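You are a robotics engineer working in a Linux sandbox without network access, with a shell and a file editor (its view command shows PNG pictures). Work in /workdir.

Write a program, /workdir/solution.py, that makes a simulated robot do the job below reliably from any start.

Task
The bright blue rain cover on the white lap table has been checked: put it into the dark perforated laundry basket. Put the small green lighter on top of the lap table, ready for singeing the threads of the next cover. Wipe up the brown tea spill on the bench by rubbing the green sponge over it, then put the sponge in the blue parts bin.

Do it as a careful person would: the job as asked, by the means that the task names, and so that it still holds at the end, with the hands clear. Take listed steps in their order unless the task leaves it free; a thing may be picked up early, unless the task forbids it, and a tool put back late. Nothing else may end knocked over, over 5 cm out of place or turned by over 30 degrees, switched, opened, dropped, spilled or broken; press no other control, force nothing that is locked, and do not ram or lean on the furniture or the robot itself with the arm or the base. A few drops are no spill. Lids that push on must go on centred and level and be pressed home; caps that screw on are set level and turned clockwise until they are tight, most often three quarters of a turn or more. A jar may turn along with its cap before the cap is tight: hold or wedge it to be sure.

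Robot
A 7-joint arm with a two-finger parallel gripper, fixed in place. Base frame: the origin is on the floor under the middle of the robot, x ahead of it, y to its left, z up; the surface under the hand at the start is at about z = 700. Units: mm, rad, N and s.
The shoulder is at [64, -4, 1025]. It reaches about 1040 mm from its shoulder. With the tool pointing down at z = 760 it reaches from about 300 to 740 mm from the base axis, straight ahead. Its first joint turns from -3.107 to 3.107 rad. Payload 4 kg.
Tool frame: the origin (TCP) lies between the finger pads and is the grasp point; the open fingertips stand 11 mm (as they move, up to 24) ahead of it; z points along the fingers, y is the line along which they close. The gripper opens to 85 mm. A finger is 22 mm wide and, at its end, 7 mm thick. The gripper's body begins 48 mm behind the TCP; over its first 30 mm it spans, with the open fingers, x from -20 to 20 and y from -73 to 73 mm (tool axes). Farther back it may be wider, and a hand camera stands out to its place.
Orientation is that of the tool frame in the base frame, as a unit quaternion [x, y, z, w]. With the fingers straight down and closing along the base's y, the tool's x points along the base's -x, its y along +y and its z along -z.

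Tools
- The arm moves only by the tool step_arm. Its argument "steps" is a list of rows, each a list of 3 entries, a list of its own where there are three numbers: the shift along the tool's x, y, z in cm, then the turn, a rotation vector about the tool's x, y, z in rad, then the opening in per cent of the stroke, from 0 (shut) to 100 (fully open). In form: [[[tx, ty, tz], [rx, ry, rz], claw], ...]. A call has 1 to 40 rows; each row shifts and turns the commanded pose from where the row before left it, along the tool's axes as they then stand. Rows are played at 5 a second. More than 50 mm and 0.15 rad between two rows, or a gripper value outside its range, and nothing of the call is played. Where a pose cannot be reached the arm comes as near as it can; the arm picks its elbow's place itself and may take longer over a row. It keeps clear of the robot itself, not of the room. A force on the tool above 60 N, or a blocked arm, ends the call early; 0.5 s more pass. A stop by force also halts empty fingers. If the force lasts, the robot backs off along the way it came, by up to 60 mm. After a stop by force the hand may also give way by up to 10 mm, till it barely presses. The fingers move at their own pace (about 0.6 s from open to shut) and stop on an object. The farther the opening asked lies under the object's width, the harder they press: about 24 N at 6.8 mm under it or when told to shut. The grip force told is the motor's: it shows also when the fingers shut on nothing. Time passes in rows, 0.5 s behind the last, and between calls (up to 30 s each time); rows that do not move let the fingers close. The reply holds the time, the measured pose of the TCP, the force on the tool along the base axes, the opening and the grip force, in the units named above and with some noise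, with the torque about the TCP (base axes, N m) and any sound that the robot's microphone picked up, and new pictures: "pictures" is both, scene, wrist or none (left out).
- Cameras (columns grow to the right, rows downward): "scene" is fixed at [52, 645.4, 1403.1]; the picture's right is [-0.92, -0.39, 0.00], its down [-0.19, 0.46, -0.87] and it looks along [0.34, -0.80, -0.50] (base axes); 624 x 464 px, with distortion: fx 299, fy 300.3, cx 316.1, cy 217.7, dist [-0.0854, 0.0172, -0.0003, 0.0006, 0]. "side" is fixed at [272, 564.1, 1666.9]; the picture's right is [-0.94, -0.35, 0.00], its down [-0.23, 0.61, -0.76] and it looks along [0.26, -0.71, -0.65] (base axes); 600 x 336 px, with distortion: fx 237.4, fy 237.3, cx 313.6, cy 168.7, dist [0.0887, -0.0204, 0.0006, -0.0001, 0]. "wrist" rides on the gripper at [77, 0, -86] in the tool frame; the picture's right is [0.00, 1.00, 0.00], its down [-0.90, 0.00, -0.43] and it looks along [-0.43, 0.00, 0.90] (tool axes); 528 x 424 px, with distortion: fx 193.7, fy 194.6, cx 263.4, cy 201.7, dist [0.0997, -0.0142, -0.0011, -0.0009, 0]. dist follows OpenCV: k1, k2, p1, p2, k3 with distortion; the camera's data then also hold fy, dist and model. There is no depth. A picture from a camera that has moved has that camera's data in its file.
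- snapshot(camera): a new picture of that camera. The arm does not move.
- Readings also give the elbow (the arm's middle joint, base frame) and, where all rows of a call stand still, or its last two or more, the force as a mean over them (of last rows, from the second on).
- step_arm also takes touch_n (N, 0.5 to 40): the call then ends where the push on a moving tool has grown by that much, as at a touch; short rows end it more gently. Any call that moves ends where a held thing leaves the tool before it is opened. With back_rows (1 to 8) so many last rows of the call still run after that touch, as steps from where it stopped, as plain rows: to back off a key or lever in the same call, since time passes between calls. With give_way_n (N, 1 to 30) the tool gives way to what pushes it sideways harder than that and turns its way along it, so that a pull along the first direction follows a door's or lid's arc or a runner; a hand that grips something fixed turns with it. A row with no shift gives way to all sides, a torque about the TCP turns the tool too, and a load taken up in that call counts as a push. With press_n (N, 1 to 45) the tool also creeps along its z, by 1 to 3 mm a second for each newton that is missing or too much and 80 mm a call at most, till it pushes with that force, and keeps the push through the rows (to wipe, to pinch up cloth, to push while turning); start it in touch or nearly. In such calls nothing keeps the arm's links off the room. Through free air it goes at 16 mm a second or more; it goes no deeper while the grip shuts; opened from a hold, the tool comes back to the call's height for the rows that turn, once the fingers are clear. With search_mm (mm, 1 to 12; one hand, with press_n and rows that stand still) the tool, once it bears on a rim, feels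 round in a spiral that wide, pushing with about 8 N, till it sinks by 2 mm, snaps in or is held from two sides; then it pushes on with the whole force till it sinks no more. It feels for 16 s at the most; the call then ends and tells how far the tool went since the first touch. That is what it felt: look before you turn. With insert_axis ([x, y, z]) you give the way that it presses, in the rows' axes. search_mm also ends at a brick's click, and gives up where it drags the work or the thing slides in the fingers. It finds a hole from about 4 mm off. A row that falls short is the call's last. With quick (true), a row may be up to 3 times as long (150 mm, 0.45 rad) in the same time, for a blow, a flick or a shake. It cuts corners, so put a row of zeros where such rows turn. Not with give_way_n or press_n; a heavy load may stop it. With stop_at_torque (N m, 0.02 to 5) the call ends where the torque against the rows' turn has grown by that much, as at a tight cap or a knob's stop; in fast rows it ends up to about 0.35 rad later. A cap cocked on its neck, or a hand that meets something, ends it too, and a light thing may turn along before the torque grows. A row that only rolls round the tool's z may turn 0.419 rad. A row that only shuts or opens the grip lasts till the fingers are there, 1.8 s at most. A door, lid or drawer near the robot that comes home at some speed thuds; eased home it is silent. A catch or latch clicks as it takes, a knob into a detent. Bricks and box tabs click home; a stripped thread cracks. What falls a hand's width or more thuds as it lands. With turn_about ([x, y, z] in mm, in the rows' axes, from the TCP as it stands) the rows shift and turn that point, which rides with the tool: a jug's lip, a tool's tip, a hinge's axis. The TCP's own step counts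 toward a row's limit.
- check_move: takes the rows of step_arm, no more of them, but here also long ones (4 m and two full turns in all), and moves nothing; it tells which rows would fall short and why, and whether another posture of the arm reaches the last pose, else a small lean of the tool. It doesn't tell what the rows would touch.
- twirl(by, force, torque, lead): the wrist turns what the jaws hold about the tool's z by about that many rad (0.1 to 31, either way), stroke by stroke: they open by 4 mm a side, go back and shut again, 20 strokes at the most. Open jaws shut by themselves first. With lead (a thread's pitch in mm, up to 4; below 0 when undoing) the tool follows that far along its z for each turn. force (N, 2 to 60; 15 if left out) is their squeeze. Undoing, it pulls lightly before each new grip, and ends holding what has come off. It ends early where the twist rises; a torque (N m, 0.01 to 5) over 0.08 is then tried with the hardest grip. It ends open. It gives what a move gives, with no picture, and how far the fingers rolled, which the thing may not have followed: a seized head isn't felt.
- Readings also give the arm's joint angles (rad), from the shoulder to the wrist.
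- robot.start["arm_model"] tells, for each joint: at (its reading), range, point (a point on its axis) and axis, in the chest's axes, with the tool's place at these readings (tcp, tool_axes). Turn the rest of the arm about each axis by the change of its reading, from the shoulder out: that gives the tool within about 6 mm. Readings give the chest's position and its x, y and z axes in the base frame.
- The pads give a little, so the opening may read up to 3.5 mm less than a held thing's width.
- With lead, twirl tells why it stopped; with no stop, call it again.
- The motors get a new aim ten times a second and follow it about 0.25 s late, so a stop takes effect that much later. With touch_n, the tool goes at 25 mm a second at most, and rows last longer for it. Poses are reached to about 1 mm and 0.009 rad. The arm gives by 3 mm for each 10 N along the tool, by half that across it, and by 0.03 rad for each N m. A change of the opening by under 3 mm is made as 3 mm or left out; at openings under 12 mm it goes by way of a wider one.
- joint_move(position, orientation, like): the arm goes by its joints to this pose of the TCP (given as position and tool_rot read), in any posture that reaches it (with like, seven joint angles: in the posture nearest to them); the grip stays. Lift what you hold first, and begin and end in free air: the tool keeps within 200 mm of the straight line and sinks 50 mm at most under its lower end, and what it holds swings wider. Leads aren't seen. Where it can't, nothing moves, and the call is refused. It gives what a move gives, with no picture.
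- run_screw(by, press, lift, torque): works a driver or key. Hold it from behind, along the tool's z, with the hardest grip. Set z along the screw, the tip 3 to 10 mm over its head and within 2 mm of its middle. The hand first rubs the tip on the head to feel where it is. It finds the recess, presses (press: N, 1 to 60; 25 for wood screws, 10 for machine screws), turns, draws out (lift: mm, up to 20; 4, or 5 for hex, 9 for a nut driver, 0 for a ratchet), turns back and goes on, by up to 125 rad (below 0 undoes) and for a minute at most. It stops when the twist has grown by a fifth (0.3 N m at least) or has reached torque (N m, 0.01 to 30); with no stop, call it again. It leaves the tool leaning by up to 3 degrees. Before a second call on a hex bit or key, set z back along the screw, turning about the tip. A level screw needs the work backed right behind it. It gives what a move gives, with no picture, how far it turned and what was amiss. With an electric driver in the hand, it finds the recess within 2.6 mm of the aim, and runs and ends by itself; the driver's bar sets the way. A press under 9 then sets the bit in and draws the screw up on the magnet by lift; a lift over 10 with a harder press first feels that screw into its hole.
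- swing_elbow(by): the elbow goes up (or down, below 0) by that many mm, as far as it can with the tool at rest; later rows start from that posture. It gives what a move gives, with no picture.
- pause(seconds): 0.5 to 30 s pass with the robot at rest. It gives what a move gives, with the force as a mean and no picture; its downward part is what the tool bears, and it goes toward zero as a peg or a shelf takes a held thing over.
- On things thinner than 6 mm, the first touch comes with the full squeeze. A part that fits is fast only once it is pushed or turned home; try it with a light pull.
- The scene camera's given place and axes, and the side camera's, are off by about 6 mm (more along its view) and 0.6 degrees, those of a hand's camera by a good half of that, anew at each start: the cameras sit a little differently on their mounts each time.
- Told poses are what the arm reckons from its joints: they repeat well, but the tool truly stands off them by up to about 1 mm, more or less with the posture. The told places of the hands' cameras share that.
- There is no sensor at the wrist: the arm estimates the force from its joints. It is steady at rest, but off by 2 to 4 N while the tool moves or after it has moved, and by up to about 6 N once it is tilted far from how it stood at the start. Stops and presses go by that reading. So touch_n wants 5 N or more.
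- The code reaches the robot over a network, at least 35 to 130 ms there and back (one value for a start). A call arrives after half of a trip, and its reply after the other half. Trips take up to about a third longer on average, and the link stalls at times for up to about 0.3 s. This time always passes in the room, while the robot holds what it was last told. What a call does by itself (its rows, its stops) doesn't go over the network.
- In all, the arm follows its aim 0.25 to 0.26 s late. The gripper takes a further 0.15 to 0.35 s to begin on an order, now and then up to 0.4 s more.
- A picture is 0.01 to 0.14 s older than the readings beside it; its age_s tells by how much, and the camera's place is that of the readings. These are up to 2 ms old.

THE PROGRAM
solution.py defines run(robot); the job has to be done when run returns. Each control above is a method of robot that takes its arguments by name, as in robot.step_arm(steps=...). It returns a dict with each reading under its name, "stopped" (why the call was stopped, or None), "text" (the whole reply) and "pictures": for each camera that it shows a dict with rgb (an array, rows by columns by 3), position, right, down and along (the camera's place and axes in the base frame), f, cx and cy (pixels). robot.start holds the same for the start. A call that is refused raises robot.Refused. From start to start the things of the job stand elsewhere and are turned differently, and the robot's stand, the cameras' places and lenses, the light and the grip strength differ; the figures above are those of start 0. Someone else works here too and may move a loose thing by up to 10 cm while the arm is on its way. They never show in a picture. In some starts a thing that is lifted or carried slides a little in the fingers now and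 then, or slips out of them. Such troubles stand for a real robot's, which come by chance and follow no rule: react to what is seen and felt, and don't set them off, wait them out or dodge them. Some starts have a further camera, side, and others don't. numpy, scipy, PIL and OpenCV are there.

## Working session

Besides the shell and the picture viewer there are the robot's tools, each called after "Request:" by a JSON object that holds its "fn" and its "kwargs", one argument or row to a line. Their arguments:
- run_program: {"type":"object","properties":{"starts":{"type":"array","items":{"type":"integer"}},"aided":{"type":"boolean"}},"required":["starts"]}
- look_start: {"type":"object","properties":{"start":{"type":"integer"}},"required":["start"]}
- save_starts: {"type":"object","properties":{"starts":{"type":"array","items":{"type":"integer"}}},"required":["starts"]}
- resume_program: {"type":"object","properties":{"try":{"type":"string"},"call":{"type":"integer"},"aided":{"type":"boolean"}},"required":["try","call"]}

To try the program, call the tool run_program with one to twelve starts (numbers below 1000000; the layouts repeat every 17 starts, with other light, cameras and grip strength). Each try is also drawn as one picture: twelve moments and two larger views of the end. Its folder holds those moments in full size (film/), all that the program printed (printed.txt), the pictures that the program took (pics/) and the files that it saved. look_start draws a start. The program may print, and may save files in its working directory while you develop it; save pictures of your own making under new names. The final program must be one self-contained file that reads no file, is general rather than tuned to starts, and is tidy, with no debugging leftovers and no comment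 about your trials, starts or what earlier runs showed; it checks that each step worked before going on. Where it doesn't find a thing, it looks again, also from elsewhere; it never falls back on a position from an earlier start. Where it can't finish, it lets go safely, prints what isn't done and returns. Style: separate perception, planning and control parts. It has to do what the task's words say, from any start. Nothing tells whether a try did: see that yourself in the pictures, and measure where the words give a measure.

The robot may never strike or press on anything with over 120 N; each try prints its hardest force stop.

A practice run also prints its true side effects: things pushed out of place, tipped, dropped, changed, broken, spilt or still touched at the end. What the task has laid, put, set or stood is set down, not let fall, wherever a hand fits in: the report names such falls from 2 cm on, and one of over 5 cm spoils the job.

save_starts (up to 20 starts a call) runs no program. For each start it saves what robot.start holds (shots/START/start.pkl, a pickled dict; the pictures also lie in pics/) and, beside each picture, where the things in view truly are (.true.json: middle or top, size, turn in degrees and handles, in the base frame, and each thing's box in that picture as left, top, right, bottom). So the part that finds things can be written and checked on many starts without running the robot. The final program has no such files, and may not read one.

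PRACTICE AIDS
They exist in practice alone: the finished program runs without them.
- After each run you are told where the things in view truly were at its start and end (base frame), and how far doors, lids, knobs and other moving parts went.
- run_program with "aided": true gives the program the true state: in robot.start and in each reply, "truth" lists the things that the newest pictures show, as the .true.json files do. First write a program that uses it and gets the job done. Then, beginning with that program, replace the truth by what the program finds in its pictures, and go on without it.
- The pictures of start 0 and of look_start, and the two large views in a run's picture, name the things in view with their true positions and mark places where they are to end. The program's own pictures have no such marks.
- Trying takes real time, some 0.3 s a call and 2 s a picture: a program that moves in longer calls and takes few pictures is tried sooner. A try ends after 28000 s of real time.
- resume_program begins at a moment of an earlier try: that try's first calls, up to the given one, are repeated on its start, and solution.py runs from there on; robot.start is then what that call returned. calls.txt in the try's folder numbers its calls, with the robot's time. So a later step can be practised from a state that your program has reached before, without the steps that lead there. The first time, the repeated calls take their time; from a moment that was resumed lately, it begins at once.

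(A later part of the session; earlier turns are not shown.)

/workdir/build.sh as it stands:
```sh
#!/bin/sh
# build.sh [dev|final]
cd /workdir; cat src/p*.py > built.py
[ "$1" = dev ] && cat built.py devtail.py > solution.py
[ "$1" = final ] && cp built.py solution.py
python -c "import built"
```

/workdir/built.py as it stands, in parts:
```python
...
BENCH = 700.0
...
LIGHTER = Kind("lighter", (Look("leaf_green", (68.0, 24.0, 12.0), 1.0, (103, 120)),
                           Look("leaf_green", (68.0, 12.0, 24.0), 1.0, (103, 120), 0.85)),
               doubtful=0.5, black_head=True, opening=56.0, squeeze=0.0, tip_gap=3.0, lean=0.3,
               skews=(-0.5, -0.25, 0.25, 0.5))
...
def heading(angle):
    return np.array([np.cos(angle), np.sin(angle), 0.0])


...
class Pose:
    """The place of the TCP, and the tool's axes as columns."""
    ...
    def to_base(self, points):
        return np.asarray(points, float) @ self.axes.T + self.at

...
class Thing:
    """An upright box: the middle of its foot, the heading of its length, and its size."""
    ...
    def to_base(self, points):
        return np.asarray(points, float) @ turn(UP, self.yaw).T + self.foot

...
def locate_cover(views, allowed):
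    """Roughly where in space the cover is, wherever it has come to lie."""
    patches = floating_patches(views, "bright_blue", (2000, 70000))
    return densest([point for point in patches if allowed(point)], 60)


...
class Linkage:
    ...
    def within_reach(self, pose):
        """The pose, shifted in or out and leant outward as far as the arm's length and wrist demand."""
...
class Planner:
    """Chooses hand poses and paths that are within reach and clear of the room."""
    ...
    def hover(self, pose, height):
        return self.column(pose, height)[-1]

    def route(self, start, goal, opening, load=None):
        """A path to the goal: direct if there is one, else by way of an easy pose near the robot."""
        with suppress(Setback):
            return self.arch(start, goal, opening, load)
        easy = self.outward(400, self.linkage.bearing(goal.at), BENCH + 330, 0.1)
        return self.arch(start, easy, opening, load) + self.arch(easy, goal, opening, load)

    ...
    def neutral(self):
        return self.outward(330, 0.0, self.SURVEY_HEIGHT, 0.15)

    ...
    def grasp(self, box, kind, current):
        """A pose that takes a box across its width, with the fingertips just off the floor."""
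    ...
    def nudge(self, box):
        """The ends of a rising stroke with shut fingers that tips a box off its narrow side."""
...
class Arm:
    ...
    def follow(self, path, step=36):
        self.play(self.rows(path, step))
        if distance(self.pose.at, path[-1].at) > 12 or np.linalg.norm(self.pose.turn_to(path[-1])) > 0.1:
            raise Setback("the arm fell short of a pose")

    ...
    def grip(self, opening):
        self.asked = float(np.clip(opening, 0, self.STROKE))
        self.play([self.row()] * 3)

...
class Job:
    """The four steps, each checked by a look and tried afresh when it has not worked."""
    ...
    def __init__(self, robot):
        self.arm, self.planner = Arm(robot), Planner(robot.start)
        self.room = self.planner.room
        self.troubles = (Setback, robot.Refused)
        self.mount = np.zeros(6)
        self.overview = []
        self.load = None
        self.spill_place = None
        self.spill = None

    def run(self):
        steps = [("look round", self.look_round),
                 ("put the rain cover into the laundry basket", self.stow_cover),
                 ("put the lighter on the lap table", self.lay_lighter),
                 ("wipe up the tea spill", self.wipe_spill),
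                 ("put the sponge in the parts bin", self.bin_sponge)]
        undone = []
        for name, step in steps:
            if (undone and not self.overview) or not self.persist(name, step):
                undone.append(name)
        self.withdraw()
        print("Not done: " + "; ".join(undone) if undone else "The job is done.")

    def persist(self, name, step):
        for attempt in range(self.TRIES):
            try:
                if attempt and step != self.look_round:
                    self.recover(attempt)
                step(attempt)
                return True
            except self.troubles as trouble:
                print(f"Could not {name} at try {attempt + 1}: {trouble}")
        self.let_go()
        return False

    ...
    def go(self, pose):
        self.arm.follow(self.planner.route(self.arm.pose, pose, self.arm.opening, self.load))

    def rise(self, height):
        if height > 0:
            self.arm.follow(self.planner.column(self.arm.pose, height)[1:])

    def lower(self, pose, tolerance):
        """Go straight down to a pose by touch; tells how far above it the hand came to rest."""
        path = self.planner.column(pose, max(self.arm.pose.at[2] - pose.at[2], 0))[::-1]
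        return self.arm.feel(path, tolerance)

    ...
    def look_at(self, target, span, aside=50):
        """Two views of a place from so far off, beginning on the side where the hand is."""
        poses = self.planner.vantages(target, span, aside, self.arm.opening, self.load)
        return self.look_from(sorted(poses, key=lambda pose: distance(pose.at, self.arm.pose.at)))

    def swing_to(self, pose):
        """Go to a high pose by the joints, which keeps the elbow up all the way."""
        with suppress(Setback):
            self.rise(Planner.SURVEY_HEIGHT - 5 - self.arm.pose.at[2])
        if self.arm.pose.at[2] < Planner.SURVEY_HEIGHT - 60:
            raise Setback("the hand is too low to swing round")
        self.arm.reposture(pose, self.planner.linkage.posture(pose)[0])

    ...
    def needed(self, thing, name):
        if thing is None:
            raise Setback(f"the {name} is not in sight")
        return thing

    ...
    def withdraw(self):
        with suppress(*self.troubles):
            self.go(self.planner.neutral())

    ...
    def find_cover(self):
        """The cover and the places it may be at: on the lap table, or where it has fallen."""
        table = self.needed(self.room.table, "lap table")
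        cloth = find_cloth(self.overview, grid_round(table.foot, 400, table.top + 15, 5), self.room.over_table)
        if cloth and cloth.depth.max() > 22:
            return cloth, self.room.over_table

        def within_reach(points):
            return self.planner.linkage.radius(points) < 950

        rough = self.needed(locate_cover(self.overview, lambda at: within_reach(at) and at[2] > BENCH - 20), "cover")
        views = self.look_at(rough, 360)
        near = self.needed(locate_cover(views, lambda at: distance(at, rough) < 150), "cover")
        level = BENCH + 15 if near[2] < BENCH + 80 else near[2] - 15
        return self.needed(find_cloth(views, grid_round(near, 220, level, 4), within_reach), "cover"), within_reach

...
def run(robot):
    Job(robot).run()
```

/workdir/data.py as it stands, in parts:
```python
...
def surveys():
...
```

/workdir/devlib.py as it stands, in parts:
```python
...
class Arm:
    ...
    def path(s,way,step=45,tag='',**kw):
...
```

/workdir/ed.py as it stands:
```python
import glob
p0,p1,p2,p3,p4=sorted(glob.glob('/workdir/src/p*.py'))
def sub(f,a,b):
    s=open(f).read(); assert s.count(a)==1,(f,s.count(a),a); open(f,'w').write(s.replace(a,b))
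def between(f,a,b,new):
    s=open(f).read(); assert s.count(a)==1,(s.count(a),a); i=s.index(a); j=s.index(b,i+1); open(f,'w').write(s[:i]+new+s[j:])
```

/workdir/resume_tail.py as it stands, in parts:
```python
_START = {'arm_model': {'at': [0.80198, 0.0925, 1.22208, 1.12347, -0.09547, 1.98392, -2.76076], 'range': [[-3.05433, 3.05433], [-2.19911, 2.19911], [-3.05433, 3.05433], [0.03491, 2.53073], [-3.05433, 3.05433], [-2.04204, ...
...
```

```bash
cd /workdir && python - <<'E'
from ed import *
sub(p4,'''        self.troubles = (Setback, robot.Refused)
''','''        # A picture with nothing usable in it can end in any of the last three.
        self.troubles = (Setback, robot.Refused, ValueError, IndexError, cv2.error)
''')
between(p4,'''    def run(self):''','''    def persist(self, name, step):''','''    def run(self):
        steps = {"put the rain cover into the laundry basket": self.stow_cover,
                 "put the lighter on the lap table": self.lay_lighter,
                 "wipe up the tea spill": self.wipe_spill,
                 "put the sponge in the parts bin": self.bin_sponge}
        mapped = self.persist("look round", self.look_round)
        undone = [name for name, step in steps.items() if not (mapped and self.persist(name, step))]
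        self.withdraw()
        print("Not done: " + "; ".join(undone) if undone else "The job is done.")

''')
sub(p4,'''        rough = self.needed(locate_cover(self.overview, lambda at: within_reach(at) and at[2] > BENCH - 20), "cover")
''','''        rough = locate_cover(self.overview, lambda at: within_reach(at) and at[2] > BENCH - 20)
''')
sub(p4,'''        views = self.look_at(rough, 360)
''','''        views = self.look_at(self.needed(rough, "cover"), 360)
''')
E
./build.sh dev; cat > t26.py <<'E'
import numpy as np, built as B
from data import surveys
S=surveys(); r=np.random.default_rng(0); bad=0;n=0
for s,d in S.items():
    T=d['T']; sh=np.array(T['scouring sponge']['centre'])-[330,-330,713]
    P=B.Planner(d['start']); P.room.table=B.Thing(np.array([800,0,700.])+sh,np.pi/2,B.TABLE)
    P.room.basket=B.Thing(np.array([*T['laundry basket']['centre'][:2],700.]),0,B.BASKET)
    for k in range(12):
        foot=P.room.table.to_base([r.uniform(-150,100),r.uniform(-40,100),250]); box=B.Thing(foot,r.uniform(-3.14,3.14),(68,12,24)); n+=1
        try:
            a,b=P.nudge(box); P.route(P.neutral(),P.hover(a,35),0)
        except B.Setback as e: bad+=1; print(s,foot.round(),round(box.yaw,1),e)
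print(bad,n)
E
python t26.py; (python fuzz.py 0 20 1 > a.out &  python fuzz.py 20 40 1 > b.out; wait); cat a.out b.out
```

```text
18 [858. 423. 950.] 0.8 no room to tip the lighter over
18 [858. 399. 950.] -2.8 no room to tip the lighter over
32 [816. 424. 950.] -2.2 no room to tip the lighter over
3 204
bad 0.0 of 20 tips [0.   0.   0.   0.   0.1  0.25] clear [11.82 11.82 11.82 11.82 11.82 11.82] t 9.121012449264526
37 lay 3 [] 1 3 [ 725. -571.  865.] stow_cover L [286. -55.] S [ 334. -334.] bin [ 298. -546.] -58 bask [ 763. -654.]
bad 1.0 of 20 tips [0.   0.   0.   0.   0.   0.05] clear [ 3.17 11.52 11.82 11.82 11.82 11.82] t 8.905382633209229
```

Request:
{"fn": "run_program", "kwargs": {
  "starts": [89,90,91,92,93,94,95,96,97,98,99,100]
}}

```text
start 89: the program ran to its end; ended at 197 s after 96 calls; force stops 0; side effects: none; picture: runs/025_start89/film.png
truly, at the start (base frame, mm): bright blue rain cover middle [844.0, 383.0, 960.0], its own corners (two of the hem, then the upper outer ends) [[759.0, 469.0, 967.0], [753.0, 332.0, 959.0], [904.0, 230.0, 971.0], [949.0, 497.0, 959.0]], the middle of its top edge [933.0, 367.0, 953.0], 90% lying open; laundry basket middle [770.0, -315.0, 874.0], turned -90.0 degrees; thread lighter middle [323.0, 552.0, 706.0], turned -80.0 degrees; lap table top top [780.0, 280.0, 950.0], turned -90.0 degrees; scouring sponge middle [330.0, -30.0, 713.0]; parts bin middle [347.0, -303.0, 762.0], turned -165.0 degrees; bottle cap middle [508.0, -108.0, 891.0], turned 110.0 degrees
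truly, at the end (base frame, mm): bright blue rain cover middle [768.0, -315.0, 787.0], its own corners (two of the hem, then the upper outer ends) [[764.0, -251.0, 762.0], [715.0, -346.0, 816.0], [716.0, -302.0, 735.0], [803.0, -325.0, 740.0]], the middle of its top edge [776.0, -380.0, 785.0], 35% lying open; laundry basket middle [770.0, -315.0, 874.0], turned -90.0 degrees; thread lighter middle [759.0, 302.0, 956.0], turned -156.0 degrees; lap table top top [780.0, 280.0, 950.0], turned -90.0 degrees; scouring sponge middle [367.0, -298.0, 717.0]; parts bin middle [347.0, -303.0, 762.0], turned -165.0 degrees; bottle cap middle [508.0, -108.0, 891.0], turned 110.0 degrees; water bottle middle [508.0, -108.0, 799.0], turned 110.0 degrees
truly, parts that move: left folding leg turns from 0 (shut) to 96 (open) degrees: -0 at the start, -0 to -0 on the way, 0 at the end; right folding leg turns from 0 (shut) to 96 (open) degrees: -0 at the start, -0 to -0 on the way, -0 at the end
The job is done.

start 90: the program ran to its end; ended at 248 s after 128 calls; force stops 0; side effects: none; picture: runs/025_start90/film.png
truly, at the start (base frame, mm): bright blue rain cover middle [844.0, 183.0, 960.0], its own corners (two of the hem, then the upper outer ends) [[759.0, 269.0, 967.0], [753.0, 132.0, 959.0], [904.0, 30.0, 971.0], [949.0, 297.0, 959.0]], the middle of its top edge [933.0, 167.0, 953.0], 90% lying open; laundry basket middle [770.0, -515.0, 874.0], turned -90.0 degrees; thread lighter middle [322.0, 266.0, 706.0], turned -13.0 degrees; lap table top top [780.0, 80.0, 950.0], turned -90.0 degrees; scouring sponge middle [330.0, -230.0, 713.0]; parts bin middle [288.0, -398.0, 762.0], turned -119.0 degrees
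truly, at the end (base frame, mm): bright blue rain cover middle [709.0, -518.0, 782.0], its own corners (two of the hem, then the upper outer ends) [[698.0, -473.0, 747.0], [645.0, -514.0, 786.0], [722.0, -485.0, 745.0], [776.0, -539.0, 756.0]], the middle of its top edge [728.0, -598.0, 796.0], 34% lying open; laundry basket middle [770.0, -515.0, 874.0], turned -90.0 degrees; thread lighter middle [802.0, 99.0, 956.0], turned 8.0 degrees; lap table top top [780.0, 80.0, 950.0], turned -90.0 degrees; scouring sponge middle [278.0, -415.0, 717.0]; parts bin middle [288.0, -398.0, 762.0], turned -119.0 degrees; bottle cap middle [508.0, -308.0, 891.0], turned 110.0 degrees
truly, parts that move: left folding leg turns from 0 (shut) to 96 (open) degrees: -0 at the start, -0 to 0.1 on the way, 0.1 at the end; right folding leg turns from 0 (shut) to 96 (open) degrees: -0 at the start, -0 to -0 on the way, -0 at the end
Could not put the lighter on the lap table at try 1: stopped in row 15: the held thing left the tool
The job is done.

start 91: the program ran to its end; ended at 186 s after 95 calls; force stops 0; side effects: none; picture: runs/025_start91/film.png
truly, at the start (base frame, mm): bright blue rain cover middle [844.0, 183.0, 960.0], its own corners (two of the hem, then the upper outer ends) [[759.0, 270.0, 967.0], [753.0, 132.0, 959.0], [904.0, 30.0, 971.0], [949.0, 297.0, 959.0]], the middle of its top edge [933.0, 167.0, 953.0], 90% lying open; laundry basket middle [770.0, -515.0, 874.0], turned -90.0 degrees; thread lighter middle [441.0, 208.0, 706.0], turned -85.0 degrees; lap table top top [780.0, 80.0, 950.0], turned -90.0 degrees; scouring sponge middle [330.0, -230.0, 713.0]; parts bin middle [312.0, -400.0, 762.0], turned 71.0 degrees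; bottle cap middle [508.0, -308.0, 891.0], turned 110.0 degrees
truly, at the end (base frame, mm): bright blue rain cover middle [727.0, -507.0, 784.0], its own corners (two of the hem, then the upper outer ends) [[671.0, -496.0, 756.0], [661.0, -488.0, 806.0], [717.0, -518.0, 732.0], [774.0, -468.0, 759.0]], the middle of its top edge [806.0, -532.0, 768.0], 34% lying open; laundry basket middle [770.0, -515.0, 874.0], turned -90.0 degrees; thread lighter middle [803.0, 100.0, 956.0], turned -172.0 degrees; lap table top top [780.0, 80.0, 950.0], turned -90.0 degrees; scouring sponge middle [303.0, -420.0, 717.0]; parts bin middle [312.0, -400.0, 762.0], turned 71.0 degrees; bottle cap middle [508.0, -308.0, 891.0], turned 110.0 degrees
truly, parts that move: left folding leg turns from 0 (shut) to 96 (open) degrees: -0 at the start, -0 to -0 on the way, 0 at the end; right folding leg turns from 0 (shut) to 96 (open) degrees: -0 at the start, -0 to -0 on the way, -0 at the end
The job is done.

start 92: the program ran to its end; ended at 196 s after 95 calls; force stops 0; side effects: none; picture: runs/025_start92/film.png
truly, at the start (base frame, mm): bright blue rain cover middle [844.0, 283.0, 960.0], its own corners (two of the hem, then the upper outer ends) [[759.0, 370.0, 967.0], [753.0, 232.0, 959.0], [904.0, 130.0, 971.0], [949.0, 397.0, 959.0]], the middle of its top edge [933.0, 267.0, 953.0], 90% lying open; laundry basket middle [770.0, -415.0, 874.0], turned -90.0 degrees; thread lighter middle [280.0, 294.0, 706.0], turned 154.0 degrees; lap table top top [780.0, 180.0, 950.0], turned -90.0 degrees; scouring sponge middle [330.0, -130.0, 713.0]; parts bin middle [265.0, -280.0, 762.0], turned 26.0 degrees; bottle cap middle [508.0, -208.0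, 891.0], turned 110.0 degrees
truly, at the end (base frame, mm): bright blue rain cover middle [781.0, -413.0, 789.0], its own corners (two of the hem, then the upper outer ends) [[756.0, -380.0, 766.0], [704.0, -405.0, 810.0], [726.0, -412.0, 743.0], [850.0, -447.0, 724.0]], the middle of its top edge [811.0, -485.0, 784.0], 35% lying open; laundry basket middle [770.0, -415.0, 874.0], turned -90.0 degrees; thread lighter middle [807.0, 203.0, 956.0], turned -165.0 degrees; lap table top top [780.0, 180.0, 950.0], turned -90.0 degrees; scouring sponge middle [280.0, -276.0, 717.0]; parts bin middle [265.0, -280.0, 762.0], turned 26.0 degrees; bottle cap middle [508.0, -208.0, 891.0], turned 110.0 degrees
truly, parts that move: left folding leg turns from 0 (shut) to 96 (open) degrees: -0 at the start, -0 to 0.1 on the way, 0.1 at the end; right folding leg turns from 0 (shut) to 96 (open) degrees: -0 at the start, -0 to -0 on the way, -0 at the end
The job is done.

start 93: the program ran to its end; ended at 252 s after 136 calls; force stops 0; side effects: lighter tipped; picture: runs/025_start93/film.png
truly, at the start (base frame, mm): bright blue rain cover middle [844.0, 283.0, 960.0], its own corners (two of the hem, then the upper outer ends) [[759.0, 369.0, 967.0], [753.0, 232.0, 959.0], [904.0, 130.0, 971.0], [949.0, 397.0, 959.0]], the middle of its top edge [933.0, 267.0, 953.0], 90% lying open; laundry basket middle [770.0, -415.0, 874.0], turned -90.0 degrees; thread lighter middle [201.0, 403.0, 706.0], turned -105.0 degrees; lap table top top [780.0, 180.0, 950.0], turned -90.0 degrees; scouring sponge middle [330.0, -130.0, 713.0]; parts bin middle [278.0, -324.0, 762.0], turned 60.0 degrees; bottle cap middle [508.0, -208.0, 891.0], turned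 110.0 degrees
truly, at the end (base frame, mm): bright blue rain cover middle [778.0, -439.0, 786.0], its own corners (two of the hem, then the upper outer ends) [[747.0, -396.0, 773.0], [691.0, -433.0, 815.0], [782.0, -430.0, 737.0], [855.0, -443.0, 720.0]], the middle of its top edge [821.0, -514.0, 791.0], 36% lying open; laundry basket middle [770.0, -415.0, 874.0], turned -90.0 degrees; thread lighter middle [802.0, 218.0, 962.0], turned -180.0 degrees; lap table top top [780.0, 180.0, 950.0], turned -90.0 degrees; scouring sponge middle [269.0, -339.0, 717.0]; parts bin middle [278.0, -324.0, 762.0], turned 60.0 degrees; bottle cap middle [508.0, -208.0, 891.0], turned 110.0 degrees
truly, parts that move: left folding leg turns from 0 (shut) to 96 (open) degrees: -0 at the start, -0 to 0.1 on the way, 0.1 at the end; right folding leg turns from 0 (shut) to 96 (open) degrees: -0 at the start, -0 to -0 on the way, -0 at the end
Could not put the lighter on the lap table at try 1: stopped in row 22: the held thing left the tool
The job is done.

start 94: the program ran to its end; ended at 193 s after 95 calls; force stops 0; side effects: none; picture: runs/025_start94/film.png
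truly, at the start (base frame, mm): bright blue rain cover middle [844.0, 383.0, 960.0], its own corners (two of the hem, then the upper outer ends) [[759.0, 469.0, 967.0], [753.0, 332.0, 959.0], [904.0, 230.0, 971.0], [949.0, 497.0, 959.0]], the middle of its top edge [933.0, 367.0, 953.0], 90% lying open; laundry basket middle [770.0, -315.0, 874.0], turned -90.0 degrees; thread lighter middle [266.0, 266.0, 706.0], turned 10.0 degrees; lap table top top [780.0, 280.0, 950.0], turned -90.0 degrees; scouring sponge middle [330.0, -30.0, 713.0]; parts bin middle [272.0, -251.0, 762.0], turned 154.0 degrees; bottle cap middle [508.0, -108.0, 891.0], turned 110.0 degrees
truly, at the end (base frame, mm): bright blue rain cover middle [747.0, -337.0, 789.0], its own corners (two of the hem, then the upper outer ends) [[729.0, -277.0, 778.0], [682.0, -338.0, 848.0], [703.0, -294.0, 740.0], [797.0, -335.0, 744.0]], the middle of its top edge [757.0, -389.0, 774.0], 32% lying open; laundry basket middle [770.0, -315.0, 874.0], turned -90.0 degrees; thread lighter middle [763.0, 292.0, 956.0], turned 22.0 degrees; lap table top top [781.0, 280.0, 950.0], turned -90.0 degrees; scouring sponge middle [288.0, -262.0, 717.0]; parts bin middle [272.0, -251.0, 762.0], turned 154.0 degrees; bottle cap middle [508.0, -108.0, 891.0], turned 110.0 degrees; water bottle middle [508.0, -108.0, 799.0], turned 110.0 degrees
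truly, parts that move: left folding leg turns from 0 (shut) to 96 (open) degrees: -0 at the start, -0 to 0.2 on the way, 0.2 at the end; right folding leg turns from 0 (shut) to 96 (open) degrees: -0 at the start, -0 to -0 on the way, -0 at the end
The job is done.

start 95: the program ran to its end; ended at 199 s after 95 calls; force stops 0; side effects: none; picture: runs/025_start95/film.png
truly, at the start (base frame, mm): bright blue rain cover middle [844.0, 383.0, 960.0], its own corners (two of the hem, then the upper outer ends) [[759.0, 469.0, 967.0], [753.0, 332.0, 959.0], [904.0, 230.0, 971.0], [949.0, 497.0, 959.0]], the middle of its top edge [933.0, 367.0, 953.0], 90% lying open; laundry basket middle [770.0, -315.0, 874.0], turned -90.0 degrees; thread lighter middle [395.0, 383.0, 706.0], turned -176.0 degrees; lap table top top [780.0, 280.0, 950.0], turned -90.0 degrees; scouring sponge middle [330.0, -30.0, 713.0]; parts bin middle [315.0, -284.0, 762.0], turned -136.0 degrees
truly, at the end (base frame, mm): bright blue rain cover middle [779.0, -313.0, 788.0], its own corners (two of the hem, then the upper outer ends) [[804.0, -241.0, 788.0], [690.0, -310.0, 803.0], [761.0, -345.0, 777.0], [847.0, -323.0, 728.0]], the middle of its top edge [852.0, -358.0, 795.0], 33% lying open; laundry basket middle [770.0, -315.0, 874.0], turned -90.0 degrees; thread lighter middle [755.0, 301.0, 956.0], turned -157.0 degrees; lap table top top [780.0, 280.0, 950.0], turned -90.0 degrees; scouring sponge middle [306.0, -296.0, 717.0]; parts bin middle [315.0, -284.0, 762.0], turned -136.0 degrees; bottle cap middle [508.0, -108.0, 891.0], turned 110.0 degrees; water bottle middle [508.0, -108.0, 799.0], turned 110.0 degrees
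truly, parts that move: left folding leg turns from 0 (shut) to 96 (open) degrees: -0 at the start, -0 to 0.1 on the way, 0.1 at the end; right folding leg turns from 0 (shut) to 96 (open) degrees: -0 at the start, -0 to -0 on the way, -0 at the end
The job is done.

start 96: the program ran to its end; ended at 190 s after 95 calls; force stops 0; side effects: none; picture: runs/025_start96/film.png
truly, at the start (base frame, mm): bright blue rain cover middle [844.0, 183.0, 960.0], its own corners (two of the hem, then the upper outer ends) [[759.0, 269.0, 967.0], [753.0, 132.0, 959.0], [904.0, 30.0, 971.0], [949.0, 297.0, 959.0]], the middle of its top edge [933.0, 167.0, 953.0], 90% lying open; laundry basket middle [770.0, -515.0, 874.0], turned -90.0 degrees; thread lighter middle [382.0, 71.0, 706.0], turned -162.0 degrees; lap table top top [780.0, 80.0, 950.0], turned -90.0 degrees; scouring sponge middle [330.0, -230.0, 713.0]; parts bin middle [294.0, -475.0, 762.0], turned 65.0 degrees
truly, at the end (base frame, mm): bright blue rain cover middle [708.0, -483.0, 777.0], its own corners (two of the hem, then the upper outer ends) [[689.0, -421.0, 759.0], [648.0, -448.0, 799.0], [714.0, -489.0, 731.0], [793.0, -491.0, 749.0]], the middle of its top edge [737.0, -566.0, 782.0], 40% lying open; laundry basket middle [770.0, -515.0, 874.0], turned -90.0 degrees; thread lighter middle [782.0, 104.0, 956.0], turned -172.0 degrees; lap table top top [781.0, 80.0, 950.0], turned -90.0 degrees; scouring sponge middle [286.0, -491.0, 717.0]; parts bin middle [294.0, -475.0, 762.0], turned 65.0 degrees; bottle cap middle [508.0, -308.0, 891.0], turned 110.0 degrees
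truly, parts that move: left folding leg turns from 0 (shut) to 96 (open) degrees: -0 at the start, -0 to 0.3 on the way, 0.3 at the end; right folding leg turns from 0 (shut) to 96 (open) degrees: -0 at the start, -0 to 0.1 on the way, 0.1 at the end
The job is done.

start 97: the program ran to its end; ended at 197 s after 95 calls; force stops 0; side effects: none; picture: runs/025_start97/film.png
truly, at the start (base frame, mm): bright blue rain cover middle [844.0, 333.0, 960.0], its own corners (two of the hem, then the upper outer ends) [[759.0, 420.0, 967.0], [753.0, 282.0, 959.0], [904.0, 180.0, 971.0], [949.0, 447.0, 959.0]], the middle of its top edge [933.0, 317.0, 953.0], 90% lying open; laundry basket middle [770.0, -365.0, 874.0], turned -90.0 degrees; thread lighter middle [360.0, 354.0, 706.0], turned -179.0 degrees; lap table top top [780.0, 230.0, 950.0], turned -90.0 degrees; scouring sponge middle [330.0, -80.0, 713.0]; parts bin middle [323.0, -339.0, 762.0], turned -5.0 degrees; bottle cap middle [508.0, -158.0, 891.0], turned 110.0 degrees
truly, at the end (base frame, mm): bright blue rain cover middle [779.0, -367.0, 779.0], its own corners (two of the hem, then the upper outer ends) [[784.0, -302.0, 775.0], [697.0, -362.0, 775.0], [762.0, -345.0, 745.0], [827.0, -404.0, 742.0]], the middle of its top edge [772.0, -422.0, 746.0], 32% lying open; laundry basket middle [770.0, -365.0, 874.0], turned -90.0 degrees; thread lighter middle [782.0, 253.0, 956.0], turned -161.0 degrees; lap table top top [780.0, 230.0, 950.0], turned -90.0 degrees; scouring sponge middle [340.0, -341.0, 717.0]; parts bin middle [323.0, -339.0, 762.0], turned -5.0 degrees; bottle cap middle [508.0, -158.0, 891.0], turned 110.0 degrees; water bottle middle [508.0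, -158.0, 799.0], turned 110.0 degrees
truly, parts that move: left folding leg turns from 0 (shut) to 96 (open) degrees: -0 at the start, -0 to 0.1 on the way, 0.1 at the end; right folding leg turns from 0 (shut) to 96 (open) degrees: -0 at the start, -0 to -0 on the way, -0 at the end
The job is done.

start 98: the program ran to its end; ended at 204 s after 95 calls; force stops 0; side effects: none; picture: runs/025_start98/film.png
truly, at the start (base frame, mm): bright blue rain cover middle [844.0, 333.0, 960.0], its own corners (two of the hem, then the upper outer ends) [[759.0, 419.0, 967.0], [753.0, 282.0, 959.0], [904.0, 180.0, 971.0], [949.0, 447.0, 959.0]], the middle of its top edge [933.0, 317.0, 953.0], 90% lying open; laundry basket middle [770.0, -365.0, 874.0], turned -90.0 degrees; thread lighter middle [241.0, 260.0, 706.0], turned -18.0 degrees; lap table top top [780.0, 230.0, 950.0], turned -90.0 degrees; scouring sponge middle [330.0, -80.0, 713.0]; parts bin middle [338.0, -350.0, 762.0], turned -168.0 degrees; bottle cap middle [508.0, -158.0, 891.0], turned 110.0 degrees
truly, at the end (base frame, mm): bright blue rain cover middle [778.0, -366.0, 786.0], its own corners (two of the hem, then the upper outer ends) [[756.0, -317.0, 748.0], [698.0, -340.0, 821.0], [724.0, -369.0, 743.0], [848.0, -381.0, 720.0]], the middle of its top edge [814.0, -438.0, 783.0], 38% lying open; laundry basket middle [770.0, -365.0, 874.0], turned -90.0 degrees; thread lighter middle [768.0, 247.0, 956.0], turned 19.0 degrees; lap table top top [780.0, 230.0, 950.0], turned -90.0 degrees; scouring sponge middle [352.0, -348.0, 717.0]; parts bin middle [338.0, -350.0, 762.0], turned -168.0 degrees; bottle cap middle [508.0, -158.0, 891.0], turned 110.0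 degrees; water bottle middle [508.0, -158.0, 799.0], turned 110.0 degrees
truly, parts that move: left folding leg turns from 0 (shut) to 96 (open) degrees: -0 at the start, -0 to -0 on the way, -0 at the end; right folding leg turns from 0 (shut) to 96 (open) degrees: -0 at the start, -0 to -0 on the way, -0 at the end
The job is done.

start 99: the program ran to its end; ended at 192 s after 95 calls; force stops 0; side effects: none; picture: runs/025_start99/film.png
truly, at the start (base frame, mm): bright blue rain cover middle [844.0, 183.0, 960.0], its own corners (two of the hem, then the upper outer ends) [[759.0, 269.0, 967.0], [753.0, 132.0, 959.0], [904.0, 30.0, 971.0], [949.0, 297.0, 959.0]], the middle of its top edge [933.0, 167.0, 953.0], 90% lying open; laundry basket middle [770.0, -515.0, 874.0], turned -90.0 degrees; thread lighter middle [324.0, 89.0, 706.0], turned 161.0 degrees; lap table top top [780.0, 80.0, 950.0], turned -90.0 degrees; scouring sponge middle [330.0, -230.0, 713.0]; parts bin middle [311.0, -425.0, 762.0], turned 112.0 degrees
truly, at the end (base frame, mm): bright blue rain cover middle [730.0, -495.0, 783.0], its own corners (two of the hem, then the upper outer ends) [[736.0, -448.0, 754.0], [672.0, -460.0, 774.0], [728.0, -508.0, 735.0], [766.0, -467.0, 760.0]], the middle of its top edge [803.0, -526.0, 764.0], 31% lying open; laundry basket middle [770.0, -515.0, 874.0], turned -90.0 degrees; thread lighter middle [728.0, 104.0, 956.0], turned -170.0 degrees; lap table top top [780.0, 80.0, 950.0], turned -90.0 degrees; scouring sponge middle [317.0, -441.0, 717.0]; parts bin middle [311.0, -425.0, 762.0], turned 112.0 degrees; bottle cap middle [508.0, -308.0, 891.0], turned 110.0 degrees
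truly, parts that move: left folding leg turns from 0 (shut) to 96 (open) degrees: -0 at the start, -0 to -0 on the way, -0 at the end; right folding leg turns from 0 (shut) to 96 (open) degrees: -0 at the start, -0 to -0 on the way, -0 at the end
The job is done.

start 100: the program ran to its end; ended at 197 s after 95 calls; force stops 0; side effects: none; picture: runs/025_start100/film.png
truly, at the start (base frame, mm): bright blue rain cover middle [844.0, 433.0, 960.0], its own corners (two of the hem, then the upper outer ends) [[759.0, 519.0, 967.0], [753.0, 382.0, 959.0], [904.0, 280.0, 971.0], [949.0, 547.0, 959.0]], the middle of its top edge [933.0, 417.0, 953.0], 90% lying open; laundry basket middle [770.0, -265.0, 874.0], turned -90.0 degrees; thread lighter middle [324.0, 336.0, 706.0], turned -81.0 degrees; lap table top top [780.0, 330.0, 950.0], turned -90.0 degrees; scouring sponge middle [330.0, 20.0, 713.0]; parts bin middle [280.0, -206.0, 762.0], turned 166.0 degrees; bottle cap middle [508.0, -58.0, 891.0], turned 110.0 degrees
truly, at the end (base frame, mm): bright blue rain cover middle [749.0, -277.0, 788.0], its own corners (two of the hem, then the upper outer ends) [[727.0, -216.0, 772.0], [710.0, -330.0, 833.0], [716.0, -252.0, 734.0], [798.0, -292.0, 749.0]], the middle of its top edge [742.0, -330.0, 780.0], 32% lying open; laundry basket middle [770.0, -265.0, 874.0], turned -90.0 degrees; thread lighter middle [751.0, 352.0, 956.0], turned -153.0 degrees; lap table top top [780.0, 330.0, 950.0], turned -90.0 degrees; scouring sponge middle [299.0, -213.0, 717.0]; parts bin middle [280.0, -206.0, 762.0], turned 166.0 degrees; bottle cap middle [508.0, -58.0, 891.0], turned 110.0 degrees; water bottle middle [508.0,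 -58.0, 799.0], turned 110.0 degrees
truly, parts that move: right folding leg turns from 0 (shut) to 96 (open) degrees: -0 at the start, -0 to -0 on the way, -0 at the end; left folding leg turns from 0 (shut) to 96 (open) degrees: -0 at the start, -0 to 0.1 on the way, 0.1 at the end
The job is done.
```

```bash
cd /workdir && grep -v joint_move runs/025_start93/log.txt | cut -c1-170 | sed -n '/onto_table/,/wipe ->/p' | head -90
```

```text
  onto_table -> P([780.6 201.2 979.7] z[ 0.29  0.08 -0.96] x[0.92 0.25 0.3 ]) (0.2s)
#47 step_arm 32 {} t96.3 [506.3, 391.9, 1020.1] F[-1.3, -0.3, -2.6] w0.0/20.7 q[ 0.42  0.55 -0.5   1.32  0.31  1.04 -0.2 ] ['heard: thud', 'stopped in row 22: the held th
PRINT Could not put the lighter on the lap table at try 1: stopped in row 22: the held thing left the tool
#48 step_arm 2 {} t97.3 [506.3, 392.3, 1050.2] F[0.2, 0.9, -1.6] w0.0/20.5 q[ 0.42  0.52 -0.51  1.25  0.3   1.12 -0.18] 
#49 step_arm 5 {} t98.8 [506.3, 391.5, 1174.5] F[-1.8, 0.6, -2.5] w0.0/20.9 q[ 0.49  0.53 -0.5   0.84  0.28  1.52 -0.12] 
#51 step_arm 3 {} t104.0 [300.0, 310.2, 1180.3] F[-1.8, 0.3, -1.8] w85.1/0.1 q[ 1.    0.13 -0.01  1.3   0.13  1.63 -1.  ] ['mean force: [-1.71, 0.29, -1.66]']
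#52 snapshot
#54 snapshot
#56 snapshot
#58 snapshot
#60 snapshot
#62 snapshot
#64 snapshot
  find_table -> T([802.3 201.4 700. ] yaw 91 w400.0 m0.89) (0.2s)
  find_basket -> T([ 771.4 -417.4  700. ] yaw 180 w422.0 m0.89) (0.2s)
  find_bin -> T([ 277.8 -321.9  700. ] yaw 331 w150.0 m0.97) (0.4s)
  find_bottle -> T([ 510.1 -208.5  700. ] yaw 0 w66.0 m1.00) (0.0s)
  find_spill -> A(327, 3)[330.  54. 700.] (0.1s)
#65 step_arm 9 {} t127.0 [671.3, 218.6, 1175.5] F[-1.9, 0.7, -1.1] w85.1/0.0 q[ 0.32  0.63 -0.11  0.61  0.11  1.55 -0.11] 
#66 snapshot
#67 step_arm 4 {} t128.5 [697.7, 122.7, 1175.8] F[-0.6, 0.4, -1.6] w85.1/0.0 q[ 0.13  0.63 -0.13  0.62  0.06  1.55  0.06] 
#68 snapshot
  refit_table -> T([802.3 201.4 700. ] yaw 91 w400.0 m0.89) (0.1s)
  MARGIN green_within 0.00
  green_within -> False (0.0s)
  find_box -> T([474.1 432.7 700. ] yaw 64 w12.0 m0.71) (0.8s)
#69 step_arm 3 {} t131.2 [697.8, 122.5, 1175.6] F[-0.6, 0.4, -1.4] w56.0/0.0 q[ 0.13  0.63 -0.12  0.62  0.06  1.55  0.06] ['mean force: [-0.48, 0.49, -1.43]']
  grasp -> P([472.  428.5 729. ] z[ 0.13  0.27 -0.96] x[0.41 0.86 0.3 ]) (0.4s)
#70 step_arm 26 {} t137.3 [473.7, 431.0, 869.5] F[-1.3, 0.1, -0.4] w56.0/0.1 q[ 0.57  0.69 -0.3   1.54  0.15  0.64  0.24] 
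#71 snapshot
  find_box -> T([473.9 433.3 700. ] yaw 64 w12.0 m0.70) (0.4s)
  grasp -> P([471.8 429.  729. ] z[ 0.13  0.27 -0.96] x[0.41 0.86 0.3 ]) (0.3s)
#72 step_arm 4 {} t139.5 [471.8, 428.5, 784.6] F[-0.3, 0.3, -1.9] w56.3/0.1 q[ 0.59  0.82 -0.25  1.62  0.18  0.44  0.23] 
#73 snapshot
  find_box -> T([473.1 432.9 700. ] yaw 65 w12.0 m0.67) (0.4s)
  grasp -> P([471.1 428.6 729. ] z[ 0.13  0.27 -0.96] x[0.41 0.86 0.3 ]) (0.3s)
#74 step_arm 1 {} t141.1 [470.8, 428.8, 768.2] F[-1.7, -1.2, -1.3] w56.3/0.1 q[ 0.59  0.85 -0.25  1.62  0.18  0.41  0.23] 
#75 step_arm 2 {'touch_n': 6.0} t143.2 [471.4, 428.4, 728.3] F[0.4, -0.3, -1.2] w56.0/0.0 q[ 0.61  0.92 -0.22  1.63  0.2   0.32  0.23] 
#76 snapshot
  MARGIN box_is_there 1.00
  box_is_there -> True (0.0s)
#77 step_arm 3 {} t145.7 [471.3, 428.4, 728.7] F[0.4, -0.2, -0.8] w12.0/25.6 q[ 0.61  0.92 -0.22  1.63  0.2   0.32  0.23] ['mean force: [0.4, -0.22, -1.03]']
#78 step_arm 2 {} t146.8 [471.2, 427.7, 773.8] F[-0.4, 0.7, -1.0] w12.0/25.9 q[ 0.59  0.84 -0.25  1.63  0.18  0.42  0.23] 
  onto_table -> P([797.7 199.8 978.7] z[ 0.29  0.08 -0.96] x[0.92 0.25 0.3 ]) (0.2s)
#79 step_arm 24 {} t152.3 [788.9, 198.9, 1018.3] F[-1.2, 0.6, -1.3] w12.0/25.7 q[ 0.25  1.01 -0.07  0.35  0.06  1.48 -0.  ] 
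#80 step_arm 4 {'touch_n': 6.0} t155.0 [797.5, 199.3, 982.2] F[-2.0, -0.9, -0.5] w12.0/25.4 q[ 0.25  1.03 -0.06  0.43  0.07  1.38 -0.01] ["stopped in row 4: the force on 
#81 step_arm 3 {} t156.8 [797.5, 199.3, 981.1] F[-2.7, -1.1, -0.4] w36.1/0.2 q[ 0.25  1.03 -0.06  0.44  0.07  1.38 -0.01] ['mean force: [-2.57, -0.85, -0.22]']
#82 step_arm 3 {} t157.9 [773.1, 192.7, 1050.3] F[-2.0, -0.4, -2.4] w36.1/0.0 q[ 0.25  0.95 -0.06  0.38  0.06  1.52 -0.01] 
#83 step_arm 7 {} t159.9 [698.3, 122.1, 1176.5] F[-1.1, -1.0, -2.6] w36.1/0.1 q[ 0.14  0.64 -0.09  0.6   0.04  1.56  0.06] 
#84 snapshot
#85 step_arm 4 {} t161.4 [670.9, 218.4, 1176.2] F[-0.9, -1.3, -1.8] w36.1/0.0 q[ 0.33  0.63 -0.07  0.61  0.08  1.56 -0.11] 
#86 snapshot
  find_box -> T([802.1 203.1 950. ] yaw 14 w12.0 m0.56) (0.7s)
#87 step_arm 3 {} t163.8 [670.9, 218.4, 1176.7] F[-1.0, -1.1, -1.5] w0.0/21.1 q[ 0.33  0.63 -0.08  0.61  0.08  1.56 -0.1 ] ['mean force: [-1.04, -1.23, -1.5]']
#88 step_arm 8 {} t165.9 [802.3, 171.7, 1026.6] F[-1.3, 0.0, -1.3] w0.0/20.7 q[ 0.21  0.97 -0.07  0.43  0.05  1.4   0.01] 
#89 step_arm 2 {'touch_n': 6.0} t167.9 [801.4, 172.1, 989.3] F[-0.3, -0.2, -2.0] w0.0/20.9 q[ 0.2   0.94 -0.08  0.62  0.05  1.23  0.01] 
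#90 step_arm 6 {} t169.7 [791.6, 209.8, 1003.1] F[-2.1, -0.2, -1.2] w0.0/20.9 q[ 0.26  0.95 -0.06  0.54  0.06  1.3  -0.04] 
#91 step_arm 3 {} t170.8 [775.1, 205.0, 1071.8] F[-1.0, -0.8, -1.3] w0.0/21.2 q[ 0.27  0.92 -0.06  0.37  0.06  1.5  -0.03] 
#92 step_arm 7 {} t172.9 [670.6, 218.7, 1175.4] F[-0.5, -0.7, -1.3] w0.0/20.9 q[ 0.34  0.62 -0.06  0.64  0.08  1.54 -0.1 ] 
#93 snapshot
#94 step_arm 4 {} t174.4 [697.1, 122.3, 1176.9] F[-0.6, 0.2, -1.5] w0.0/20.8 q[ 0.14  0.62 -0.08  0.62  0.02  1.55  0.07] 
#95 snapshot
  refit_table -> T([802.3 201.4 700. ] yaw 91 w400.0 m0.89) (0.1s)
  MARGIN green_within 594.00
  green_within -> True (0.0s)
  find_box -> None (0.8s)
  find_box -> T([ 330.4 -128.2  700. ] yaw 28 w47.0 m0.94) (0.2s)
#96 step_arm 21 {} t180.4 [293.3, -236.9, 1071.6] F[0.3, -1.1, -0.9] w0.0/21.0 q[-0.46 -0.02  0.31  1.81  0.03  1.26 -0.22] 
#97 snapshot
#98 step_arm 5 {} t182.0 [194.2, -303.9, 1069.0] F[-0.8, -0.3, -1.5] w0.0/20.6 q[-0.64 -0.03  0.52  1.82 -0.    1.25  0.18] 
#99 snapshot
  find_bin -> T([ 278.3 -323.8  700. ] yaw 330 w150.0 m0.97) (0.4s)
  find_bottle -> None (0.0s)
#100 step_arm 3 {} t184.4 [194.3, -303.7, 1068.9] F[-0.5, -0.1, -1.5] w71.1/0.1 q[-0.64 -0.03  0.52  1.82  0.    1.25  0.18] ['mean force: [-0.6, -0.14, -1.56]']
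  grasp -> P([ 330.4 -128.2  732.1] z[-0. -0. -1.] x[ 0.88  0.47 -0.  ]) (0.2s)
#101 step_arm 11 {} t187.4 [331.1, -127.2, 872.8] F[0.9, -1.2, -1.3] w71.1/0.2 q[-0.34  0.26  0.13  2.23 -0.06  0.65  1.  ] 
#102 snapshot
  find_box -> T([ 330.5 -126.8  700. ] yaw 28 w47.0 m0.97) (0.0s)
  grasp -> P([ 330.5 -126.8  732.1] z[-0. -0. -1.] x[ 0.88  0.47 -0.  ]) (0.2s)
#103 step_arm 4 {} t189.1 [329.7, -126.7, 787.3] F[-0.6, 0.2, -1.6] w71.1/0.1 q[-0.39  0.49  0.08  2.33 -0.12  0.33  1.05] 
#104 snapshot
  find_box -> T([ 331.5 -126.9  700. ] yaw 28 w47.0 m0.97) (0.0s)
  grasp -> P([ 331.5 -126.9  732.1] z[-0. -0. -1.] x[ 0.88  0.47 -0.  ]) (0.2s)
#105 step_arm 1 {} t190.1 [331.6, -126.6, 773.5] F[0.3, -0.2, -1.1] w71.1/0.0 q[-0.4   0.54  0.06  2.33 -0.12  0.28  1.06] 
#106 step_arm 4 {'touch_n': 6.0} t192.3 [331.6, -127.5, 731.9] F[-1.5, 0.8, -1.6] w71.1/0.1 q[-0.42  0.67  0.02  2.35 -0.13  0.12  1.06] 
#107 snapshot
  MARGIN box_is_there 1.00
  box_is_there -> True (0.0s)
#108 step_arm 3 {} t194.4 [332.0, -127.6, 733.7] F[-1.3, 0.9, 1.2] w28.0/7.0 q[-0.42  0.67  0.03  2.35 -0.13  0.12  1.06] ['mean force: [-1.29, 0.79, 0.66]']
#109 step_arm 2 {} t195.3 [331.6, -127.0, 777.7] F[0.7, -0.9, -2.5] w27.7/5.3 q[-0.39  0.52  0.06  2.34 -0.11  0.28  1.04] 
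```

```bash
cd /workdir && cat > t27.py <<'E'
from data import *
exec(open('resume_tail.py').read().split('_START["pictures"]')[0])
M=_START['arm_model']
def fk(q):
    R=np.eye(3)
    for a,d in zip(M['axis'],np.array(q)-M['at']): R=R@Rot.from_rotvec(np.array(a)*d).as_matrix()
    return R@np.array(M['tool_axes']).T
Q=lambda l:[float(x) for x in re.search(r'q\[(.*?)\]',l).group(1).split()]
P=lambda l:np.array(eval(re.search(r't[\d.]+ (\[.*?\])',l).group(1)))
for run in sorted(glob.glob('runs/0*_start*')):
    if not os.path.exists(run+'/log.txt'): continue
    L=open(run+'/log.txt').read().split('\n')
    for i,l in enumerate(L):
        if l.startswith('#') and 'left the tool' in l and ' q[' in l:
            prev=[x for x in L[:i] if x.startswith('#') and ' q[' in x][-1]
            R0,R1=fk(Q(prev)),fk(Q(l)); up=R1@R0.T@[0,0,1]
            y=R1[:,1]; x=R1[:,0]; hd=np.degrees(np.arctan2(x[1],x[0]))
            fb=[x for x in L[i:] if 'find_box -> T' in x][:1]
            print(run[5:],re.search(r'step_arm (\d+)',l).group(1),re.search(r'row (\d+)',l).group(1),'from',P(prev).round(),'at',P(l).round(),'hd %.0f'%hd,'roll %.2f pitch %.2f'%(up@B.heading(np.radians(hd+90)),up@B.heading(np.radians(hd))),'list %.2f lean %.2f'%(y[2],x[2]),re.search(r'/([\d.]+) q',prev).group(1),fb[0][14:] if fb else '')
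E
python t27.py
```

```text
011_start43 40 14 from [272. 269. 774.] at [ 270.  269. 1001.] hd 10 roll 0.00 pitch -0.00 list 0.00 lean 0.29 39.4 T([276.1 263.3 700. ] yaw 128 w24.0 m0.81) (0.8s)
011_start45 36 21 from [369.  68. 774.] at [ 492.   83. 1018.] hd 14 roll -0.01 pitch 0.01 list -0.00 lean 0.19 33.4 T([471.4  85.1 700. ] yaw 18 w24.0 m0.73) (0.7s)
011_start50 4 1 from [ 801.  149. 1017.] at [ 800.  149. 1017.] hd 11 roll -0.00 pitch 0.00 list -0.02 lean 0.29 3.0 T([ 379.1 -180.4  700. ] yaw 28 w47.0 m0.96) (0.2s)
012_start54 26 26 from [346. -46. 774.] at [7.830e+02 1.000e+00 1.019e+03] hd -2 roll 0.00 pitch 0.01 list -0.00 lean 0.29 30.6 T([ 330.7 -328.2  700. ] yaw 27 w47.0 m0.97) (0.1s)
012_start60 25 20 from [296. 174. 773.] at [ 563.  216. 1016.] hd 13 roll 0.00 pitch 0.01 list 0.00 lean 0.10 26.2 T([332.5 -31.8 700. ] yaw 27 w47.0 m0.97) (0.2s)
012_start61 23 23 from [381. 382. 774.] at [ 740.  296. 1020.] hd 23 roll -0.00 pitch 0.00 list -0.00 lean 0.29 36.1 T([328.2 -29.8 700. ] yaw 27 w47.0 m0.97) (0.2s)
014_start64 29 29 from [247. 259. 774.] at [ 772.  250. 1016.] hd 20 roll 0.00 pitch 0.01 list -0.01 lean 0.29 33.2 T([334.1 -80.2 700. ] yaw 27 w47.0 m0.97) (0.2s)
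014_start71 27 26 from [347. -52. 775.] at [ 7.790e+02 -1.000e+00  1.018e+03] hd -6 roll 0.02 pitch 0.01 list 0.01 lean 0.28 36.6 T([ 333.3 -329.3  700. ] yaw 28 w47.0 m0.95) (0.2s)
016_start71 4 2 from [ 810.    3. 1019.] at [810.   0. 999.] hd 0 roll 0.01 pitch -0.00 list 0.01 lean 0.31 36.8 
018_start82 25 13 from [294.  42. 772.] at [ 394.   60. 1017.] hd -47 roll -0.00 pitch -0.01 list 0.00 lean -0.09 40.1 T([351.5  92.9 700. ] yaw 90 w12.0 m0.70) (0.9s)
025_start90 28 15 from [323. 263. 774.] at [ 442.  281. 1018.] hd -8 roll -0.00 pitch 0.01 list 0.00 lean 0.29 32.7 T([421.5 288.3 700. ] yaw 142 w24.0 m0.81) (0.8s)
025_start93 32 22 from [197. 396. 774.] at [ 506.  392. 1020.] hd 42 roll -0.01 pitch 0.01 list -0.01 lean 0.29 25.7 T([474.1 432.7 700. ] yaw 64 w12.0 m0.71) (0.8s)
```

```bash
cd /workdir && cat > slip_tail.py <<'E'

def _job_run(self):
    LEAN, SHIFT = __LEAN__, __SHIFT__
    def truth():
        r = self.arm.robot.snapshot(camera="scene")
        return next((t for t in r["truth"] if "lighter" in t["name"]), None)
    t = next(t for t in self.arm.robot.start["truth"] if "lighter" in t["name"])
    self.swing_to(self.planner.neutral())
    kind = replace(LIGHTER, lean=LEAN)
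    yaw = np.radians(t["yaw"])
    box = Thing(np.array([*t["centre"][:2], BENCH]) + SHIFT * heading(yaw), yaw, LIGHTER.looks[0].size)
    self.arm.grip(56)
    g = self.planner.grasp(box, kind, self.arm.pose)
    self.go(self.planner.hover(g, 40)); self.lower(g, 3); self.arm.grip(0)
    try:
        self.rise(45); self.rise(245)
        a = self.arm.pose; b = Pose(a.at + [120, 0, 0], a.axes)
        for _ in range(4):
            self.arm.follow([b]); self.arm.follow([a])
        print("no slip")
    except Setback as e:
        p = self.arm.pose
        self.arm.robot.pause(seconds=1.0)
        u = truth()
        print("lean %.2f" % g.axes[2, 0], "hand", p.at.round(), "head-yaw", t["yaw"], "->", u and (u["centre"], u["yaw"], u["tilt"]))
Job.run = _job_run
E
sed 's/__LEAN__/0.0/;s/__SHIFT__/0.0/' slip_tail.py | cat built.py - > solution.py
```

```text
(no output)
```

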